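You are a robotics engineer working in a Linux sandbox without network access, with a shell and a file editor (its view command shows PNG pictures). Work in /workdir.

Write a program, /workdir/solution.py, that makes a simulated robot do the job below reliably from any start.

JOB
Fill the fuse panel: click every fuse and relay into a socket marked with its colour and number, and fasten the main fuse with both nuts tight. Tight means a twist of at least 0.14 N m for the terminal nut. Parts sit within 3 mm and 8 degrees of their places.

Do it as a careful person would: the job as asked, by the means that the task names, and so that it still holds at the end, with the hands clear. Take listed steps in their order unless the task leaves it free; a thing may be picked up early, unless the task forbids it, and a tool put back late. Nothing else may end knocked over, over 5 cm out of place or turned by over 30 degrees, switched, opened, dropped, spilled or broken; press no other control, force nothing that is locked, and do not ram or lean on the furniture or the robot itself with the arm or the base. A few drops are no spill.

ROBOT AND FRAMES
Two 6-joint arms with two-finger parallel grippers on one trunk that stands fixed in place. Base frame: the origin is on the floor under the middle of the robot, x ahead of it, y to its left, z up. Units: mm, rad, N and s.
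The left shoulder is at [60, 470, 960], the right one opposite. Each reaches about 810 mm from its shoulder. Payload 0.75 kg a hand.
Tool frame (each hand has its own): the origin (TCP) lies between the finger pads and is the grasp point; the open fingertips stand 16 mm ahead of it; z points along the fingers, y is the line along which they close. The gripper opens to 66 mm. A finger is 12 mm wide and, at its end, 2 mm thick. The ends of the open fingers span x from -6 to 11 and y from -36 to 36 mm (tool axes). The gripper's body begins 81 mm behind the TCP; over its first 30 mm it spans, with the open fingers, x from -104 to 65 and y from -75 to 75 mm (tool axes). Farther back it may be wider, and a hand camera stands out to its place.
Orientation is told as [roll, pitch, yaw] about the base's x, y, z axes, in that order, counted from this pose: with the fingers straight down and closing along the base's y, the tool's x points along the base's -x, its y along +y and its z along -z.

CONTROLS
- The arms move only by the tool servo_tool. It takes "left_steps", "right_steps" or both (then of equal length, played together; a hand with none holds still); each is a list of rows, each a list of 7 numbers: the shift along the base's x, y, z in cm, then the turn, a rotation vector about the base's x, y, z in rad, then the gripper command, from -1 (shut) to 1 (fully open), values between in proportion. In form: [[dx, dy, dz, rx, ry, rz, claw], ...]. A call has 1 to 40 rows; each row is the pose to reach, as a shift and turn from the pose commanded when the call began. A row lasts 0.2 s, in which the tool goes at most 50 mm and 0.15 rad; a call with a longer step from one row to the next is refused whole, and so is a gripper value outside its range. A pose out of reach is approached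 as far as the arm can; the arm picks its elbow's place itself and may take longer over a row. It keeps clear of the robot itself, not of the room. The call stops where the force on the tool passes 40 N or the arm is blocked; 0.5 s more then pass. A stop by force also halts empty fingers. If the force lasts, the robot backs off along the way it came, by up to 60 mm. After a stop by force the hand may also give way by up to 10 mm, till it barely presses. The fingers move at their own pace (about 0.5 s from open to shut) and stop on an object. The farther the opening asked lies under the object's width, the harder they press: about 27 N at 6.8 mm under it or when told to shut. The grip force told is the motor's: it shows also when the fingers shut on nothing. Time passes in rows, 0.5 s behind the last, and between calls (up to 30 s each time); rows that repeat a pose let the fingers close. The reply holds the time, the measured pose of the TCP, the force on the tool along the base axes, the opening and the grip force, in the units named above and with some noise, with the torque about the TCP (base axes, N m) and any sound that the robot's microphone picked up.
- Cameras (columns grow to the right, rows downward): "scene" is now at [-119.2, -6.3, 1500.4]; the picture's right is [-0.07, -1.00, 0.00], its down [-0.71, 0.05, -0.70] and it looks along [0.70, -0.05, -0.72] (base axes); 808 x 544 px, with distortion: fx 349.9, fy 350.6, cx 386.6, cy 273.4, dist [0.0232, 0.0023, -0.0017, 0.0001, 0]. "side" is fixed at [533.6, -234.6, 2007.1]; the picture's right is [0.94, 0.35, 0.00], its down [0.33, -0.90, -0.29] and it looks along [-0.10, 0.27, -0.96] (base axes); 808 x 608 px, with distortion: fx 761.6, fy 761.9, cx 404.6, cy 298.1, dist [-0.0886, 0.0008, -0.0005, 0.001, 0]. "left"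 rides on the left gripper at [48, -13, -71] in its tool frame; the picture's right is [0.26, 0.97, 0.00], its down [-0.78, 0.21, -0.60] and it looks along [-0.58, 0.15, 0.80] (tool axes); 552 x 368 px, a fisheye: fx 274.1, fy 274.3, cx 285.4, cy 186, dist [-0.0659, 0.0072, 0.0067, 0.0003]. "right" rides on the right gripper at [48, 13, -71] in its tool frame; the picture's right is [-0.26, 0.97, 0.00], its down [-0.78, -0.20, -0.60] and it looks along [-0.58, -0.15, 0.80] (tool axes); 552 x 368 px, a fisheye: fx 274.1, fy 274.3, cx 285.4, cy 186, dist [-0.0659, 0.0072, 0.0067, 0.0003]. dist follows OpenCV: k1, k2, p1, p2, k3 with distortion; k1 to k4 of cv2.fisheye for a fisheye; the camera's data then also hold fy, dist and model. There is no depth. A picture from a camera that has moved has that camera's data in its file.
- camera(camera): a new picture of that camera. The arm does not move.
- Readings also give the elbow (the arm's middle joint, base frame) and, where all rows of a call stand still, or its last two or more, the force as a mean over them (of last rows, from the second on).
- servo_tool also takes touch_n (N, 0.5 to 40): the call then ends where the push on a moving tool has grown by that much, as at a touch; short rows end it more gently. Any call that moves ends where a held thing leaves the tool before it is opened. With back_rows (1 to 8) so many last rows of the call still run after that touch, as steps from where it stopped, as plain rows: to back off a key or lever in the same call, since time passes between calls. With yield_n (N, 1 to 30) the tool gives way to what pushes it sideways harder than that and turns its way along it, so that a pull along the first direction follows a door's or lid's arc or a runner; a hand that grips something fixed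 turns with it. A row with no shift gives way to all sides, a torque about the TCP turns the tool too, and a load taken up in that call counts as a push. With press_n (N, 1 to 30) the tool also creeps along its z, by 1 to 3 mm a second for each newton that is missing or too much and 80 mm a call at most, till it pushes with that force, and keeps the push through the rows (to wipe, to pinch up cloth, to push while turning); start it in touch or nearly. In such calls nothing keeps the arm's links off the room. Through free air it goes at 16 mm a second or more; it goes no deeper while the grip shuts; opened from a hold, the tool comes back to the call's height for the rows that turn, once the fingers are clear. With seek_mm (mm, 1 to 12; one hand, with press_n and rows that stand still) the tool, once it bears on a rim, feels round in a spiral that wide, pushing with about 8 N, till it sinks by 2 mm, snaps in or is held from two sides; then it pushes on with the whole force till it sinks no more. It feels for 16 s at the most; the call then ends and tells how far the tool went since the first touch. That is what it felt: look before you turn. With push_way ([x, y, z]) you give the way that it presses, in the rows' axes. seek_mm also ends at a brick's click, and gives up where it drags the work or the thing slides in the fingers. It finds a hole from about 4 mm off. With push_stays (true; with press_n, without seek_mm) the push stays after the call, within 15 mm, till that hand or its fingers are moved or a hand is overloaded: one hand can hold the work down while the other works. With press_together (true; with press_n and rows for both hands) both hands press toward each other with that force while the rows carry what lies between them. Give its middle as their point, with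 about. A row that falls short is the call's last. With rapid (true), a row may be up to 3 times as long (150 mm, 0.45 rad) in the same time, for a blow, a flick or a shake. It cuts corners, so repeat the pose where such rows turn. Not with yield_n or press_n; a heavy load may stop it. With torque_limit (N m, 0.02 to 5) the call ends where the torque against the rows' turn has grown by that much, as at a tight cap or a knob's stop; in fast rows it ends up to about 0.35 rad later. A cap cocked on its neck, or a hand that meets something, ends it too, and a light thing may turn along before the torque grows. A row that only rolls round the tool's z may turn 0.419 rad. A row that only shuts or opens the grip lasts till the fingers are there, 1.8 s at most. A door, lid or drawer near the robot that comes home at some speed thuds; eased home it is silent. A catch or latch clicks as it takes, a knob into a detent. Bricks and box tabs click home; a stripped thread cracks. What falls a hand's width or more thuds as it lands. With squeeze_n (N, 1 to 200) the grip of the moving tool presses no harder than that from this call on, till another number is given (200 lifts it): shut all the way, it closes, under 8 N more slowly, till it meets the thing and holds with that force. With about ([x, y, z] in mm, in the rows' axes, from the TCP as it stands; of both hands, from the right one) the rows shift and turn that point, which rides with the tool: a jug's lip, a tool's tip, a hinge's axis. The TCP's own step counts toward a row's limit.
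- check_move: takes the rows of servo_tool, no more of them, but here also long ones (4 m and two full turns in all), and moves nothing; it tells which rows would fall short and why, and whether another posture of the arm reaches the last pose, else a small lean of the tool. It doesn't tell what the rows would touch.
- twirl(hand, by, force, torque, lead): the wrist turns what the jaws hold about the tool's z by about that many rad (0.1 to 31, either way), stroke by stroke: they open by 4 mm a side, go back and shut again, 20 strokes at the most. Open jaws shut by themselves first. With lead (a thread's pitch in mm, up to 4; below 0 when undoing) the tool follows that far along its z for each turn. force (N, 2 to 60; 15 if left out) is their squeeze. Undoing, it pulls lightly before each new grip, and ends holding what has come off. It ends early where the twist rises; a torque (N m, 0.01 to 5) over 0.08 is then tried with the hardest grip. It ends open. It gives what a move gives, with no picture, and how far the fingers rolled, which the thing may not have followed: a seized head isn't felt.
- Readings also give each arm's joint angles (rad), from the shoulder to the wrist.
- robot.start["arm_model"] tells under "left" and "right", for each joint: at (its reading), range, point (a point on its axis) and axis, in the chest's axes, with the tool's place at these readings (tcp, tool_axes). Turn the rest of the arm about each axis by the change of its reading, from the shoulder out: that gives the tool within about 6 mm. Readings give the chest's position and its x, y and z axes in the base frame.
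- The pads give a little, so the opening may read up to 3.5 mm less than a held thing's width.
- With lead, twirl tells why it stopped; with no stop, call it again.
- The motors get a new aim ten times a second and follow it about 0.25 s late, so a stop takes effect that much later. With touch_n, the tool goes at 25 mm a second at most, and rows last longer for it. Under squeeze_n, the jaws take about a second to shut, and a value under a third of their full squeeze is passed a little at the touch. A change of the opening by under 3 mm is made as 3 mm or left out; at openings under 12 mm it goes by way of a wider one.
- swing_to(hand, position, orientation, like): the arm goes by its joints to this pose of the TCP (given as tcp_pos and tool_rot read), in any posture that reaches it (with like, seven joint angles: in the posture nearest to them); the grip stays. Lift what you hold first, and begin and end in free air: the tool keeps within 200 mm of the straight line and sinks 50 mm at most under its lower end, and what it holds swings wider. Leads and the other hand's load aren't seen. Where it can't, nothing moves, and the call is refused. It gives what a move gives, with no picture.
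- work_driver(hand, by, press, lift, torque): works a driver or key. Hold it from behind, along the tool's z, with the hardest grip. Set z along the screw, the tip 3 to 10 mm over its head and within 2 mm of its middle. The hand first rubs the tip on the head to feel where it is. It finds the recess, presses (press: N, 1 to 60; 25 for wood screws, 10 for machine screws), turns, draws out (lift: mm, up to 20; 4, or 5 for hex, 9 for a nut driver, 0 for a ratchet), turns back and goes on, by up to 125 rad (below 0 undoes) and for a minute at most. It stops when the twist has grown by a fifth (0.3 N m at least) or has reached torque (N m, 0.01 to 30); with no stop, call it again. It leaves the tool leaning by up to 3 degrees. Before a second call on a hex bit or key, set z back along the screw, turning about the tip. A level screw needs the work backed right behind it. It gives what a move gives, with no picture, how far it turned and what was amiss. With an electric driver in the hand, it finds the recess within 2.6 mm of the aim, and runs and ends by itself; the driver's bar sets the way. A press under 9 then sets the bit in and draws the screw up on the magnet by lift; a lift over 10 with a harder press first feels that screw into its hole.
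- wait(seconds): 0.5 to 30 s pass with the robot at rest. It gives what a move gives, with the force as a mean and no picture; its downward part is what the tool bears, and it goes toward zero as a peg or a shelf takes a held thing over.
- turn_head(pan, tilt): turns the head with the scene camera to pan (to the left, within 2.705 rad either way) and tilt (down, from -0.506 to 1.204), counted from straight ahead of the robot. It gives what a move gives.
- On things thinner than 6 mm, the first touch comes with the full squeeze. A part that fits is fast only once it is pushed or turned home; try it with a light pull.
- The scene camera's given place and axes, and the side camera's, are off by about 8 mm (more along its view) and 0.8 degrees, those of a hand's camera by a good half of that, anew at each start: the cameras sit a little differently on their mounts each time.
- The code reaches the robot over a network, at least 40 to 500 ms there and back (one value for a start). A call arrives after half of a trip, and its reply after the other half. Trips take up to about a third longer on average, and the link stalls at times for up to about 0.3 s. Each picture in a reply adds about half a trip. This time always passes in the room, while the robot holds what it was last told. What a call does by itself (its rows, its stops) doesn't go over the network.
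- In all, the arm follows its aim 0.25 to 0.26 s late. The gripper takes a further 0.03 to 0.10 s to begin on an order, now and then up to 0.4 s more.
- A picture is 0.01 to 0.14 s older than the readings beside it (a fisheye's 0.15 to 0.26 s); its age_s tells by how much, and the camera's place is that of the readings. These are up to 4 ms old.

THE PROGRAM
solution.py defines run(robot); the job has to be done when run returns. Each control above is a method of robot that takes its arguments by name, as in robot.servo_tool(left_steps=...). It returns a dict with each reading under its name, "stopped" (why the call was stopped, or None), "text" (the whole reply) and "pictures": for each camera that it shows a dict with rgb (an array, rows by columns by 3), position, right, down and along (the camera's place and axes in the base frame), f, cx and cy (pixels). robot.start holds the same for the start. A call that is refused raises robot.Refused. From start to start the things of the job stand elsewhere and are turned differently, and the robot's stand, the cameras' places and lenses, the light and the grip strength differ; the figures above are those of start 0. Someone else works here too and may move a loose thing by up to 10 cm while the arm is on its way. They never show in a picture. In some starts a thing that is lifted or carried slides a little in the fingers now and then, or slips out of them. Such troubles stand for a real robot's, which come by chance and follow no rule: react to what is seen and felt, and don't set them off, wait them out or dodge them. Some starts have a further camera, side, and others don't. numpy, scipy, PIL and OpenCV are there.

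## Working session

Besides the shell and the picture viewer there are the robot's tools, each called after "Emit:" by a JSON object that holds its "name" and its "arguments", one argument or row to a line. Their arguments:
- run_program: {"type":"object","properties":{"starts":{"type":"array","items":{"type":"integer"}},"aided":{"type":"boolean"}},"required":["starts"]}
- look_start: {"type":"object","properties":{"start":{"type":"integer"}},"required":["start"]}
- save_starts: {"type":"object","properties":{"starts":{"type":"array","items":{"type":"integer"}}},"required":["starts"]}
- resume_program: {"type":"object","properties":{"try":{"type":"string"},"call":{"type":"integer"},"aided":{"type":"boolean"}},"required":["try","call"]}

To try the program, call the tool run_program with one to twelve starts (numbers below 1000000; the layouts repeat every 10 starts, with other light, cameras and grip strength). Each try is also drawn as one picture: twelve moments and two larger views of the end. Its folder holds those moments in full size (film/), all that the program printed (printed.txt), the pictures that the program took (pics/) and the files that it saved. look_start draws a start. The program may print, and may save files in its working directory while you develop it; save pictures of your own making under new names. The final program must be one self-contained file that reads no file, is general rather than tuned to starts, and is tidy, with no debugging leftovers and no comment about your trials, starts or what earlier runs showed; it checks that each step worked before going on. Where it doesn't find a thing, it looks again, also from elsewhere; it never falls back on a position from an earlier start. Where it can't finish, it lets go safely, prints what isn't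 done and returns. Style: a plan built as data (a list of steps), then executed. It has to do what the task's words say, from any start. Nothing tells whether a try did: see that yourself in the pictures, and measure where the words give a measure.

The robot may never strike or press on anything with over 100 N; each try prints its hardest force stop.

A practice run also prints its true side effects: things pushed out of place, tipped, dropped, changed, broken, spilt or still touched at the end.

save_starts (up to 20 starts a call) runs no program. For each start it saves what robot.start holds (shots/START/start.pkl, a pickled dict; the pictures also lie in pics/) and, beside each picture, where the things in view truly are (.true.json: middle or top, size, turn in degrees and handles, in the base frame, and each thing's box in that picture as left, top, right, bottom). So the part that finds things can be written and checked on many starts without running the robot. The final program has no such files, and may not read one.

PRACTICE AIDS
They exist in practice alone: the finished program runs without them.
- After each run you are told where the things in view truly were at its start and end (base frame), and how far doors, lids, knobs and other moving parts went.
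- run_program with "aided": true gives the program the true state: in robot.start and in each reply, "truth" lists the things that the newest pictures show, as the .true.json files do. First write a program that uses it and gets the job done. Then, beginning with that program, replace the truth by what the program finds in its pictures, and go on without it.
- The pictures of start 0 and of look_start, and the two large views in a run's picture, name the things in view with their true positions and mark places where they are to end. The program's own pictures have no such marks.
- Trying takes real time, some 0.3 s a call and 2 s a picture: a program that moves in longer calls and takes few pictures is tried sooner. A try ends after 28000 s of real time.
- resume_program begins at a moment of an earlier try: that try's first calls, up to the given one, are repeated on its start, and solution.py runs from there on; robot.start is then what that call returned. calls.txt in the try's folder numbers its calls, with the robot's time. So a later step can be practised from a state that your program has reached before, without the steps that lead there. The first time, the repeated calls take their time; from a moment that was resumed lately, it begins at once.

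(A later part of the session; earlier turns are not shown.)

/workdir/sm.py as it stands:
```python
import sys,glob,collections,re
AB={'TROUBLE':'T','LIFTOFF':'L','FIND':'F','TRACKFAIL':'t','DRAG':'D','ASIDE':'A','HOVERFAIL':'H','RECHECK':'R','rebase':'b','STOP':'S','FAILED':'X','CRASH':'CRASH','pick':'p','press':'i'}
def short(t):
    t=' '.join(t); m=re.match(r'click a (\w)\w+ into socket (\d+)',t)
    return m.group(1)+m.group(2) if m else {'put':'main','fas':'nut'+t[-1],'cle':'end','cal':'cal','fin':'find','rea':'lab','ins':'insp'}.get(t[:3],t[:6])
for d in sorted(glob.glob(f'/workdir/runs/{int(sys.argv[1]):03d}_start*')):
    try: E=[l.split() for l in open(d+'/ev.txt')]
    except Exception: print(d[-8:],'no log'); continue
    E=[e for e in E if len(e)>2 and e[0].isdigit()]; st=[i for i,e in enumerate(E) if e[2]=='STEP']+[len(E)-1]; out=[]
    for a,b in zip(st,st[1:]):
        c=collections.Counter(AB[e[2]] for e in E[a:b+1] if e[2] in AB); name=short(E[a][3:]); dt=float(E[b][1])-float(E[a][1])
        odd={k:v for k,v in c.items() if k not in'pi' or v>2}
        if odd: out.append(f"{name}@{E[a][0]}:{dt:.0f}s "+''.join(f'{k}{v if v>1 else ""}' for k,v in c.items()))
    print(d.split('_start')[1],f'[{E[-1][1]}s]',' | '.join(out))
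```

Emit:
{"name": "run_program", "arguments": {
  "starts": [30,33,34,35,37,38]
}}

```text
start 30: the program ran to its end; ended at 2838 s after 1283 calls; force stops 1, the hardest at 40 N; side effects: panel base was pushed out of place; picture: runs/015_start30/film.png
truly, at the start (base frame, mm): main fuse middle [488.0, 298.0, 826.0], turned 145.0 degrees; green blade fuse middle [675.0, 359.0, 804.0], turned 88.0 degrees; yellow blade fuse middle [423.0, 370.0, 804.0], turned -26.0 degrees; blue blade fuse middle [625.0, 398.0, 804.0], turned 40.0 degrees; orange blade fuse middle [415.0, 210.0, 804.0], turned -41.0 degrees; yellow blade fuse middle [636.0, 201.0, 804.0], turned -175.0 degrees; red blade fuse middle [680.0, 122.0, 804.0], turned -163.0 degrees; green blade fuse middle [556.0, 459.0, 804.0], turned 11.0 degrees; orange blade fuse middle [553.0, 384.0, 804.0], turned 108.0 degrees; pink cartridge fuse middle [514.0, -87.0, 819.0], turned -97.0 degrees; yellow cartridge fuse middle [556.0, -189.0, 819.0], turned -97.0 degrees; green cartridge fuse middle [455.0, -129.0, 819.0], turned -97.0 degrees; pink cartridge fuse middle [503.0, -183.0, 819.0], turned -97.0 degrees; red cartridge fuse middle [567.0, -93.0, 819.0], turned -97.0 degrees; black relay middle [449.0, -176.0, 825.0], turned -97.0 degrees; white relay middle [562.0, -141.0, 825.0], turned -97.0 degrees
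truly, at the end (base frame, mm): main fuse middle [510.0, -45.0, 851.0], turned 121.0 degrees; green blade fuse middle [375.0, 80.0, 831.0], turned -59.0 degrees; yellow blade fuse middle [434.0, -19.0, 837.0], turned -59.0 degrees; blue blade fuse middle [404.0, 30.0, 834.0], turned -59.0 degrees; orange blade fuse middle [419.0, 6.0, 836.0], turned -59.0 degrees; yellow blade fuse middle [389.0, 55.0, 833.0], turned 121.0 degrees; red blade fuse middle [448.0, -44.0, 839.0], turned -60.0 degrees; green blade fuse middle [463.0, -69.0, 841.0], turned -59.0 degrees; orange blade fuse middle [478.0, -94.0, 842.0], turned -59.0 degrees; pink cartridge fuse middle [465.0, 36.0, 838.0], turned -60.0 degrees; yellow cartridge fuse middle [435.0, 86.0, 835.0], turned -60.0 degrees; green cartridge fuse middle [450.0, 61.0, 837.0], turned -60.0 degrees; pink cartridge fuse middle [420.0, 110.0, 834.0], turned -60.0 degrees; red cartridge fuse middle [479.0, 11.0, 840.0], turned -59.0 degrees; black relay middle [559.0, -22.0, 842.0], turned -60.0 degrees; white relay middle [505.0, 71.0, 837.0], turned -59.0 degrees
Not done: fasten nut 2 (the fingers closed to 0 mm on the nut).
573 MB 25 steps 2838 s 3246 real {'press': 46, 'LIFTOFF': 12, 'DRAG': 2, 'FIND': 2, 'TROUBLE': 6, 'BACKOFF': 6, 'rebase': 1, 'STOP': 1, 'FAILED': 3}

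start 33: the program ran to its end; ended at 4634 s after 1909 calls; force stops 1, the hardest at 40 N; side effects: none; picture: runs/015_start33/film.png
truly, at the start (base frame, mm): main fuse middle [545.0, 200.0, 826.0], turned -15.0 degrees; green blade fuse middle [544.0, 320.0, 804.0], turned 163.0 degrees; yellow blade fuse middle [456.0, 181.0, 804.0], turned -27.0 degrees; blue blade fuse middle [500.0, 318.0, 804.0], turned -25.0 degrees; orange blade fuse middle [458.0, 110.0, 804.0], turned 118.0 degrees; yellow blade fuse middle [702.0, 108.0, 804.0], turned -55.0 degrees; red blade fuse middle [553.0, 411.0, 804.0], turned -49.0 degrees; green blade fuse middle [646.0, 382.0, 804.0], turned -88.0 degrees; orange blade fuse middle [589.0, 331.0, 804.0], turned -46.0 degrees; pink cartridge fuse middle [553.0, -159.0, 819.0], turned -93.0 degrees; yellow cartridge fuse middle [602.0, -257.0, 819.0], turned -93.0 degrees; green cartridge fuse middle [497.0, -204.0, 819.0], turned -93.0 degrees; pink cartridge fuse middle [548.0, -255.0, 819.0], turned -93.0 degrees; red cartridge fuse middle [607.0, -161.0, 819.0], turned -93.0 degrees; black relay middle [494.0, -252.0, 825.0], turned -93.0 degrees; white relay middle [604.0, -209.0, 825.0], turned -93.0 degrees
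truly, at the end (base frame, mm): main fuse middle [553.0, 202.0, 826.0], turned -15.0 degrees; green blade fuse middle [531.0, 136.0, 829.0], turned -90.0 degrees; yellow blade fuse middle [531.0, 20.0, 828.0], turned -90.0 degrees; blue blade fuse middle [531.0, 78.0, 828.0], turned -89.0 degrees; orange blade fuse middle [532.0, -67.0, 828.0], turned 90.0 degrees; yellow blade fuse middle [689.0, 132.0, 804.0], turned -61.0 degrees; red blade fuse middle [531.0, -9.0, 828.0], turned -90.0 degrees; green blade fuse middle [532.0, -38.0, 828.0], turned -90.0 degrees; orange blade fuse middle [531.0, 49.0, 828.0], turned -91.0 degrees; pink cartridge fuse middle [586.0, 139.0, 832.0], turned -89.0 degrees; yellow cartridge fuse middle [586.0, 110.0, 832.0], turned -89.0 degrees; green cartridge fuse middle [586.0, 81.0, 832.0], turned -89.0 degrees; pink cartridge fuse middle [586.0, 52.0, 832.0], turned -88.0 degrees; red cartridge fuse middle [586.0, 23.0, 832.0], turned -88.0 degrees; black relay middle [613.0, -56.0, 840.0], turned 125.0 degrees; white relay middle [638.0, 62.0, 831.0], turned -90.0 degrees
511 MB 19 steps 4634 s 4048 real {'press': 50, 'DRAG': 16, 'FIND': 22, 'TRACKFAIL': 22, 'TROUBLE': 18, 'BACKOFF': 18, 'FAILED': 8, 'LIFTOFF': 12, 'ASIDE': 1}

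start 34: the program ran to its end; ended at 2352 s after 974 calls; force stops 0; side effects: none; picture: runs/015_start34/film.png
truly, at the start (base frame, mm): main fuse middle [568.0, 294.0, 826.0], turned 160.0 degrees; green blade fuse middle [609.0, 225.0, 804.0], turned -152.0 degrees; yellow blade fuse middle [627.0, 367.0, 804.0], turned -180.0 degrees; blue blade fuse middle [478.0, 451.0, 804.0], turned 49.0 degrees; orange blade fuse middle [591.0, 465.0, 804.0], turned -88.0 degrees; yellow blade fuse middle [607.0, 166.0, 804.0], turned 9.0 degrees; red blade fuse middle [426.0, 494.0, 804.0], turned 102.0 degrees; green blade fuse middle [360.0, 240.0, 804.0], turned 92.0 degrees; orange blade fuse middle [358.0, 400.0, 804.0], turned 75.0 degrees; pink cartridge fuse middle [474.0, -42.0, 819.0], turned -98.0 degrees; yellow cartridge fuse middle [514.0, -145.0, 819.0], turned -98.0 degrees; green cartridge fuse middle [413.0, -82.0, 819.0], turned -98.0 degrees; pink cartridge fuse middle [460.0, -137.0, 819.0], turned -98.0 degrees; red cartridge fuse middle [527.0, -50.0, 819.0], turned -98.0 degrees; black relay middle [407.0, -130.0, 825.0], turned -98.0 degrees; white relay middle [520.0, -97.0, 825.0], turned -98.0 degrees
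truly, at the end (base frame, mm): main fuse middle [485.0, 57.0, 840.0], turned 90.0 degrees; green blade fuse middle [432.0, 236.0, 828.0], turned -90.0 degrees; yellow blade fuse middle [432.0, 207.0, 828.0], turned -90.0 degrees; blue blade fuse middle [432.0, 178.0, 828.0], turned -90.0 degrees; orange blade fuse middle [432.0, 149.0, 828.0], turned -90.0 degrees; yellow blade fuse middle [431.0, 120.0, 828.0], turned -90.0 degrees; red blade fuse middle [431.0, 91.0, 828.0], turned -90.0 degrees; green blade fuse middle [431.0, 62.0, 828.0], turned -90.0 degrees; orange blade fuse middle [431.0, 33.0, 828.0], turned -92.0 degrees; pink cartridge fuse middle [486.0, 152.0, 832.0], turned -90.0 degrees; yellow cartridge fuse middle [486.0, 210.0, 832.0], turned -91.0 degrees; green cartridge fuse middle [486.0, 181.0, 832.0], turned -90.0 degrees; pink cartridge fuse middle [486.0, 239.0, 832.0], turned -90.0 degrees; red cartridge fuse middle [486.0, 123.0, 832.0], turned -91.0 degrees; black relay middle [539.0, 216.0, 831.0], turned -90.0 degrees; white relay middle [538.0, 162.0, 831.0], turned -91.0 degrees
Not done: fasten nut 2 (the brass nut does not come within reach).
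468 MB 25 steps 2352 s 2389 real {'press': 34, 'LIFTOFF': 6, 'TROUBLE': 8, 'BACKOFF': 6, 'TRACKFAIL': 14, 'FIND': 14, 'STOP': 3, 'DRAG': 12, 'FAILED': 3}

start 35: the program ran to its end; ended at 2871 s after 1361 calls; force stops 0; side effects: none; picture: runs/015_start35/film.png
truly, at the start (base frame, mm): main fuse middle [663.0, 322.0, 818.0], turned -161.0 degrees; green blade fuse middle [399.0, 216.0, 804.0], turned -52.0 degrees; yellow blade fuse middle [411.0, 294.0, 804.0], turned 134.0 degrees; blue blade fuse middle [537.0, 382.0, 804.0], turned -55.0 degrees; orange blade fuse middle [640.0, 384.0, 804.0], turned 56.0 degrees; yellow blade fuse middle [446.0, 463.0, 804.0], turned -109.0 degrees; red blade fuse middle [591.0, 467.0, 804.0], turned 169.0 degrees; green blade fuse middle [461.0, 397.0, 804.0], turned 46.0 degrees; orange blade fuse middle [459.0, 226.0, 808.0], turned -90.0 degrees; pink cartridge fuse middle [497.0, -92.0, 819.0], turned -83.0 degrees; yellow cartridge fuse middle [562.0, -181.0, 819.0], turned -83.0 degrees; green cartridge fuse middle [449.0, -146.0, 819.0], turned -83.0 degrees; pink cartridge fuse middle [509.0, -187.0, 819.0], turned -83.0 degrees; red cartridge fuse middle [551.0, -85.0, 819.0], turned -83.0 degrees; black relay middle [455.0, -193.0, 825.0], turned -83.0 degrees; white relay middle [557.0, -133.0, 825.0], turned -83.0 degrees
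truly, at the end (base frame, mm): main fuse middle [534.0, 7.0, 840.0], turned 89.0 degrees; green blade fuse middle [482.0, 185.0, 828.0], turned -90.0 degrees; yellow blade fuse middle [482.0, 156.0, 828.0], turned -90.0 degrees; blue blade fuse middle [482.0, 127.0, 829.0], turned -91.0 degrees; orange blade fuse middle [482.0, 98.0, 828.0], turned -91.0 degrees; yellow blade fuse middle [481.0, 69.0, 828.0], turned -90.0 degrees; red blade fuse middle [481.0, 40.0, 828.0], turned -90.0 degrees; green blade fuse middle [481.0, 11.0, 828.0], turned -90.0 degrees; orange blade fuse middle [481.0, -18.0, 828.0], turned -90.0 degrees; pink cartridge fuse middle [536.0, 101.0, 832.0], turned -91.0 degrees; yellow cartridge fuse middle [537.0, 159.0, 832.0], turned -90.0 degrees; green cartridge fuse middle [536.0, 130.0, 832.0], turned -89.0 degrees; pink cartridge fuse middle [537.0, 188.0, 832.0], turned -90.0 degrees; red cartridge fuse middle [536.0, 72.0, 832.0], turned -92.0 degrees; black relay middle [588.0, 2.0, 831.0], turned -90.0 degrees; white relay middle [589.0, 110.0, 831.0], turned -90.0 degrees
581 MB 26 steps 2871 s 3235 real {'ASIDE': 1, 'rebase': 1, 'TRACKFAIL': 2, 'press': 60, 'LIFTOFF': 18, 'TROUBLE': 10, 'BACKOFF': 3, 'FIND': 1, 'STOP': 7}

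start 37: the program ran to its end; ended at 3277 s after 1323 calls; force stops 0; side effects: none; picture: runs/015_start37/film.png
truly, at the start (base frame, mm): main fuse middle [610.0, 314.0, 818.0], turned -7.0 degrees; green blade fuse middle [588.0, 443.0, 804.0], turned -167.0 degrees; yellow blade fuse middle [627.0, 165.0, 804.0], turned 171.0 degrees; blue blade fuse middle [364.0, 408.0, 804.0], turned 118.0 degrees; orange blade fuse middle [518.0, 430.0, 804.0], turned 157.0 degrees; yellow blade fuse middle [390.0, 482.0, 804.0], turned 104.0 degrees; red blade fuse middle [530.0, 508.0, 804.0], turned -10.0 degrees; green blade fuse middle [626.0, 390.0, 804.0], turned 0.0 degrees; orange blade fuse middle [424.0, 276.0, 804.0], turned -33.0 degrees; pink cartridge fuse middle [538.0, -43.0, 819.0], turned -86.0 degrees; yellow cartridge fuse middle [600.0, -134.0, 819.0], turned -86.0 degrees; green cartridge fuse middle [488.0, -95.0, 819.0], turned -86.0 degrees; pink cartridge fuse middle [546.0, -138.0, 819.0], turned -86.0 degrees; red cartridge fuse middle [592.0, -38.0, 819.0], turned -86.0 degrees; black relay middle [492.0, -143.0, 825.0], turned -86.0 degrees; white relay middle [596.0, -86.0, 825.0], turned -86.0 degrees
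truly, at the end (base frame, mm): main fuse middle [469.0, 61.0, 840.0], turned -96.0 degrees; green blade fuse middle [418.0, 69.0, 828.0], turned -94.0 degrees; yellow blade fuse middle [428.0, 213.0, 828.0], turned -94.0 degrees; blue blade fuse middle [426.0, 184.0, 828.0], turned -94.0 degrees; orange blade fuse middle [415.0, 40.0, 828.0], turned -94.0 degrees; yellow blade fuse middle [422.0, 127.0, 828.0], turned -94.0 degrees; red blade fuse middle [420.0, 98.0, 828.0], turned -94.0 degrees; green blade fuse middle [430.0, 242.0, 828.0], turned -94.0 degrees; orange blade fuse middle [424.0, 156.0, 828.0], turned -94.0 degrees; pink cartridge fuse middle [485.0, 241.0, 832.0], turned -95.0 degrees; yellow cartridge fuse middle [483.0, 212.0, 832.0], turned -94.0 degrees; green cartridge fuse middle [481.0, 183.0, 832.0], turned -95.0 degrees; pink cartridge fuse middle [479.0, 154.0, 832.0], turned -94.0 degrees; red cartridge fuse middle [477.0, 125.0, 832.0], turned -95.0 degrees; black relay middle [524.0, 52.0, 831.0], turned 85.0 degrees; white relay middle [532.0, 160.0, 831.0], turned -94.0 degrees
465 MB 26 steps 3276 s 3494 real {'press': 58, 'LIFTOFF': 16, 'HOVERFAIL': 2, 'TROUBLE': 8, 'BACKOFF': 1, 'TRACKFAIL': 1, 'FIND': 1, 'STOP': 7}

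start 38: the program ran to its end; ended at 2922 s after 1258 calls; force stops 0; side effects: none; picture: runs/015_start38/film.png
truly, at the start (base frame, mm): main fuse middle [430.0, 329.0, 826.0], turned 101.0 degrees; green blade fuse middle [431.0, 458.0, 804.0], turned -13.0 degrees; yellow blade fuse middle [369.0, 473.0, 804.0], turned -131.0 degrees; blue blade fuse middle [548.0, 471.0, 804.0], turned -64.0 degrees; orange blade fuse middle [615.0, 216.0, 804.0], turned -20.0 degrees; yellow blade fuse middle [489.0, 475.0, 804.0], turned -138.0 degrees; red blade fuse middle [610.0, 371.0, 804.0], turned 171.0 degrees; green blade fuse middle [595.0, 263.0, 804.0], turned -128.0 degrees; orange blade fuse middle [358.0, 192.0, 804.0], turned 83.0 degrees; pink cartridge fuse middle [488.0, -29.0, 819.0], turned -90.0 degrees; yellow cartridge fuse middle [541.0, -126.0, 819.0], turned -90.0 degrees; green cartridge fuse middle [434.0, -77.0, 819.0], turned -90.0 degrees; pink cartridge fuse middle [487.0, -125.0, 819.0], turned -90.0 degrees; red cartridge fuse middle [542.0, -30.0, 819.0], turned -90.0 degrees; black relay middle [433.0, -125.0, 825.0], turned -90.0 degrees; white relay middle [542.0, -78.0, 825.0], turned -90.0 degrees
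truly, at the end (base frame, mm): main fuse middle [476.0, 57.0, 840.0], turned -94.0 degrees; green blade fuse middle [424.0, 64.0, 828.0], turned -92.0 degrees; yellow blade fuse middle [426.0, 122.0, 828.0], turned -92.0 degrees; blue blade fuse middle [428.0, 180.0, 828.0], turned -92.0 degrees; orange blade fuse middle [427.0, 151.0, 828.0], turned -92.0 degrees; yellow blade fuse middle [429.0, 209.0, 828.0], turned -93.0 degrees; red blade fuse middle [425.0, 93.0, 828.0], turned -92.0 degrees; green blade fuse middle [431.0, 238.0, 828.0], turned -92.0 degrees; orange blade fuse middle [422.0, 35.0, 828.0], turned -92.0 degrees; pink cartridge fuse middle [482.0, 151.0, 832.0], turned -93.0 degrees; yellow cartridge fuse middle [484.0, 209.0, 832.0], turned -93.0 degrees; green cartridge fuse middle [483.0, 180.0, 832.0], turned -91.0 degrees; pink cartridge fuse middle [486.0, 238.0, 832.0], turned -92.0 degrees; red cartridge fuse middle [481.0, 122.0, 832.0], turned -91.0 degrees; black relay middle [530.0, 51.0, 831.0], turned -92.0 degrees; white relay middle [535.0, 159.0, 831.0], turned -92.0 degrees
627 MB 26 steps 2922 s 3288 real {'press': 55, 'LIFTOFF': 13, 'DRAG': 1, 'FIND': 3, 'TRACKFAIL': 3, 'TROUBLE': 9, 'BACKOFF': 2, 'STOP': 7}
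```

```bash
cd /workdir && python sm.py 15 2>&1 | tail -60 && wc -l src/*.py
```

```text
30 [2834s] b8@108:84s pi3 | b7@128:122s p2i6L | b6@174:106s DFp3i3 | b5@223:67s pi2L | b3@277:84s p2i3 | b2@312:123s DFp2i2L | b1@361:98s p2i3L2 | r17@407:100s p2i2L | r16@449:89s p2Ti3L2 | r15@489:123s p2i4L | c12@603:92s p3Tbi | c11@645:130s p3i4L | c9@731:129s p3Ti3L2 | nut2@1027:472s piSTX | nut2@1266:15s TX | nut2@1274:10s TX
33 [4634s] b5@203:85s p2i3 | b4@237:93s p2i3 | b3@271:93s p2i3 | b2@305:77s D3F2t2TX | b1@327:77s p2i3 | r17@361:739s pi3LADt2F2T2X | r16@694:542s p10T5i21L9X | r15@906:119s p2i4L | r14@952:93s p3Ti | c13@994:82s p3Ti | c12@1035:105s p2i2L | c10@1113:91s p4Ti | c9@1159:79s p3i | b2@1196:144s D4F4t4TX | r17@1238:664s F3pt5T2X | r16@1535:109s D4F4TX | b2@1573:142s D4F4t4TX | r17@1615:696s F3pt5T2X
34 [2345s] b1@265:261s p3i12L5 | r16@397:60s pi2L | c10@526:84s p3Ti | main@601:58s p2tFi | nut1@626:452s p2T3iS2 | nut2@842:144s pST2F5t5D4X | nut2@897:110s D4F4t4TX | nut2@935:107s D4F4t4TX
35 [2867s] b8@110:114s p2Abti3 | b6@161:86s p2i2L | b4@215:265s p3i13L4 | b3@308:168s p2i8L3 | b1@400:269s p3i12L5 | r17@496:162s p4i4L | r15@589:81s p2i2L | c12@698:63s p3Ti | c11@738:176s p5TtFi4L3 | c9@857:62s p3Ti | nut1@917:386s piST | nut2@1143:387s piS6T6
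37 [3273s] b8@107:260s p2i12L3H | b7@181:150s p3i4L | b6@237:103s p2i4L | b3@326:270s p2i12L5H | b1@446:130s p2i5L | r17@491:130s p2i3L2 | r15@559:112s p2i2L | c13@636:92s p3Ti | c9@782:109s p2i2L | main@826:65s p2tFi | nut1@851:520s pi2LS2T2 | nut2@1083:500s piS5T5
38 [2918s] b8@115:212s p3i7L2 | b6@214:135s DFp2i6L | b5@270:321s p5i14L4t2F | b1@450:68s p3tFi | r17@486:138s p2Ti6L3 | r15@555:121s p2i4L | nut1@756:547s pi3L2S2T2 | nut2@1011:499s p3T6iS5
   123 src/a_geo.py
    91 src/b_model.py
   192 src/c_view.py
   255 src/d_arm.py
    74 src/e_panel.py
   141 src/f_room.py
   320 src/g_plan.py
   331 src/h_look.py
    52 src/i_move.py
   223 src/k_job.py
   199 src/l_hands.py
   181 src/m_job.py
  2182 total
```

```bash
cd /workdir && grep -i probe runs/015_start*/ev.txt | cut -c1-220 | head -80; ls runs | tail -20
```

```text
runs/015_start30/ev.txt:1004 2282 probe 0.08 False None -0.09,0.08,0.12 tw0.18 az-1.00
runs/015_start30/ev.txt:1008 2295 probe 0.14 True None -0.09,0.03,0.22 tw0.23 az-1.00
runs/015_start30/ev.txt:1012 2304 probe 0.18 True None -0.04,0.06,0.27 tw0.32 az-1.00
runs/015_start30/ev.txt:1016 2314 probe 0.22 True None -0.08,0.05,0.25 tw0.28 az-1.00
runs/015_start30/ev.txt:1020 2323 probe 0.27 True None 0.01,-0.02,0.13 tw0.11 az-1.01
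runs/015_start30/ev.txt:1024 2332 probe 0.33 True None 0.10,0.03,0.17 tw0.21 az-1.00
runs/015_start34/ev.txt:817 1926 probe 0.08 False None 0.06,-0.06,0.12 tw0.11 az-1.20
runs/015_start34/ev.txt:822 1936 probe 0.14 True stopped in row 7 (left hand): the torque grew by the amount asked; the commanded pose is now the measured one 0.06,0.05,-0.17 tw-0.15 az-0.75
runs/015_start34/ev.txt:827 1946 probe 0.18 True stopped in row 7 (left hand): the torque grew by the amount asked; the commanded pose is now the measured one -0.03,0.11,-0.20 tw-0.16 az-0.73
runs/015_start34/ev.txt:831 1956 probe 0.22 True None 0.06,-0.11,0.06 tw0.03 az-1.19
runs/015_start34/ev.txt:835 1967 probe 0.27 True None 0.06,-0.11,0.02 tw-0.01 az-1.19
runs/015_start34/ev.txt:839 1978 probe 0.33 True None 0.06,-0.14,0.07 tw0.03 az-1.19
runs/015_start35/ev.txt:1119 2428 probe 0.08 False None -0.11,0.03,0.12 tw0.13 az-1.00
runs/015_start35/ev.txt:1124 2437 probe 0.14 True stopped in row 9 (left hand): the torque grew by the amount asked; the commanded pose is now the measured one 0.08,-0.01,-0.21 tw-0.21 az-0.97
runs/015_start35/ev.txt:1128 2446 probe 0.18 True None -0.08,-0.06,0.38 tw0.32 az-1.00
runs/015_start35/ev.txt:1132 2454 probe 0.22 True None -0.07,-0.07,0.40 tw0.34 az-0.99
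runs/015_start35/ev.txt:1136 2466 probe 0.27 True None 0.08,-0.08,0.08 tw0.03 az-1.02
runs/015_start35/ev.txt:1140 2475 probe 0.33 True None 0.00,0.00,0.39 tw0.39 az-1.00
runs/015_start35/ev.txt:1332 2831 probe 0.08 False stopped in row 9 (right hand): the torque grew by the amount asked; the commanded pose is now the measured one -0.14,0.23,0.04 tw-0.01 az-0.89
runs/015_start35/ev.txt:1337 2838 probe 0.14 True stopped in row 3 (right hand): the torque grew by the amount asked; the commanded pose is now the measured one 0.09,-0.01,-0.13 tw-0.13 az-0.26
runs/015_start35/ev.txt:1342 2844 probe 0.18 True stopped in row 3 (right hand): the torque grew by the amount asked; the commanded pose is now the measured one 0.17,-0.01,-0.24 tw-0.26 az-0.27
runs/015_start35/ev.txt:1347 2850 probe 0.22 True stopped in row 4 (right hand): the torque grew by the amount asked; the commanded pose is now the measured one 0.07,-0.02,-0.26 tw-0.25 az-0.29
runs/015_start35/ev.txt:1352 2856 probe 0.27 True stopped in row 4 (right hand): the torque grew by the amount asked; the commanded pose is now the measured one 0.09,-0.10,-0.23 tw-0.15 az-0.30
runs/015_start35/ev.txt:1357 2863 probe 0.33 True stopped in row 4 (right hand): the torque grew by the amount asked; the commanded pose is now the measured one 0.11,-0.02,-0.20 tw-0.21 az-0.36
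runs/015_start37/ev.txt:1058 2715 probe 0.08 False None -0.01,-0.03,0.12 tw0.11 az-1.20
runs/015_start37/ev.txt:1063 2724 probe 0.14 True stopped in row 6 (left hand): the torque grew by the amount asked; the commanded pose is now the measured one 0.08,0.15,-0.14 tw-0.10 az-0.52
runs/015_start37/ev.txt:1068 2733 probe 0.18 True stopped in row 6 (left hand): the torque grew by the amount asked; the commanded pose is now the measured one 0.05,0.14,-0.11 tw-0.06 az-0.61
runs/015_start37/ev.txt:1072 2744 probe 0.22 True None 0.03,-0.19,0.15 tw0.09 az-1.19
runs/015_start37/ev.txt:1076 2755 probe 0.27 True None -0.08,-0.15,0.17 tw0.11 az-1.19
runs/015_start37/ev.txt:1080 2766 probe 0.33 True None -0.10,-0.12,0.16 tw0.10 az-1.19
runs/015_start37/ev.txt:1294 3204 probe 0.08 False None -0.04,0.05,0.15 tw0.16 az-1.00
runs/015_start37/ev.txt:1299 3216 probe 0.14 True stopped in row 7 (left hand): the torque grew by the amount asked; the commanded pose is now the measured one 0.20,0.19,-0.30 tw-0.19 az-0.71
runs/015_start37/ev.txt:1304 3230 probe 0.18 True stopped in row 7 (left hand): the torque grew by the amount asked; the commanded pose is now the measured one 0.25,0.14,-0.32 tw-0.23 az-0.69
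runs/015_start37/ev.txt:1309 3239 probe 0.22 True stopped in row 7 (left hand): the torque grew by the amount asked; the commanded pose is now the measured one 0.01,0.08,-0.29 tw-0.25 az-0.75
runs/015_start37/ev.txt:1314 3253 probe 0.27 True stopped in row 7 (left hand): the torque grew by the amount asked; the commanded pose is now the measured one -0.03,0.04,-0.24 tw-0.22 az-0.73
runs/015_start37/ev.txt:1319 3267 probe 0.33 True stopped in row 8 (left hand): the torque grew by the amount asked; the commanded pose is now the measured one 0.03,0.09,-0.29 tw-0.24 az-0.78
runs/015_start38/ev.txt:986 2367 probe 0.08 False None -0.07,-0.02,0.14 tw0.12 az-1.20
runs/015_start38/ev.txt:991 2375 probe 0.14 True stopped in row 3 (left hand): the torque grew by the amount asked; the commanded pose is now the measured one 0.12,0.18,-0.22 tw-0.19 az-0.23
runs/015_start38/ev.txt:996 2382 probe 0.18 True stopped in row 4 (left hand): the torque grew by the amount asked; the commanded pose is now the measured one 0.13,0.13,-0.14 tw-0.12 az-0.29
runs/015_start38/ev.txt:1000 2390 probe 0.22 True None 0.12,0.17,0.14 tw0.22 az-1.20
runs/015_start38/ev.txt:1004 2401 probe 0.27 True None 0.02,-0.09,0.22 tw0.19 az-1.18
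runs/015_start38/ev.txt:1008 2412 probe 0.33 True None -0.02,-0.04,0.21 tw0.19 az-1.20
runs/015_start38/ev.txt:1229 2842 probe 0.08 False None -0.05,0.06,0.12 tw0.14 az-1.00
runs/015_start38/ev.txt:1234 2855 probe 0.14 True stopped in row 6 (left hand): the torque grew by the amount asked; the commanded pose is now the measured one 0.00,0.14,-0.27 tw-0.20 az-0.50
runs/015_start38/ev.txt:1239 2868 probe 0.18 True stopped in row 6 (left hand): the torque grew by the amount asked; the commanded pose is now the measured one 0.07,0.15,-0.22 tw-0.14 az-0.55
runs/015_start38/ev.txt:1244 2881 probe 0.22 True stopped in row 7 (left hand): the torque grew by the amount asked; the commanded pose is now the measured one 0.00,0.16,-0.23 tw-0.15 az-0.80
runs/015_start38/ev.txt:1249 2897 probe 0.27 True stopped in row 8 (left hand): the torque grew by the amount asked; the commanded pose is now the measured one 0.22,0.23,-0.27 tw-0.12 az-0.88
runs/015_start38/ev.txt:1254 2912 probe 0.33 True stopped in row 8 (left hand): the torque grew by the amount asked; the commanded pose is now the measured one 0.25,0.20,-0.32 tw-0.18 az-0.90
012_start9
013_start1
013_start2
013_start4
014_start20
014_start21
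014_start22
014_start23
014_start24
014_start25
014_start26
014_start27
014_start28
014_start29
015_start30
015_start33
015_start34
015_start35
015_start37
015_start38
```

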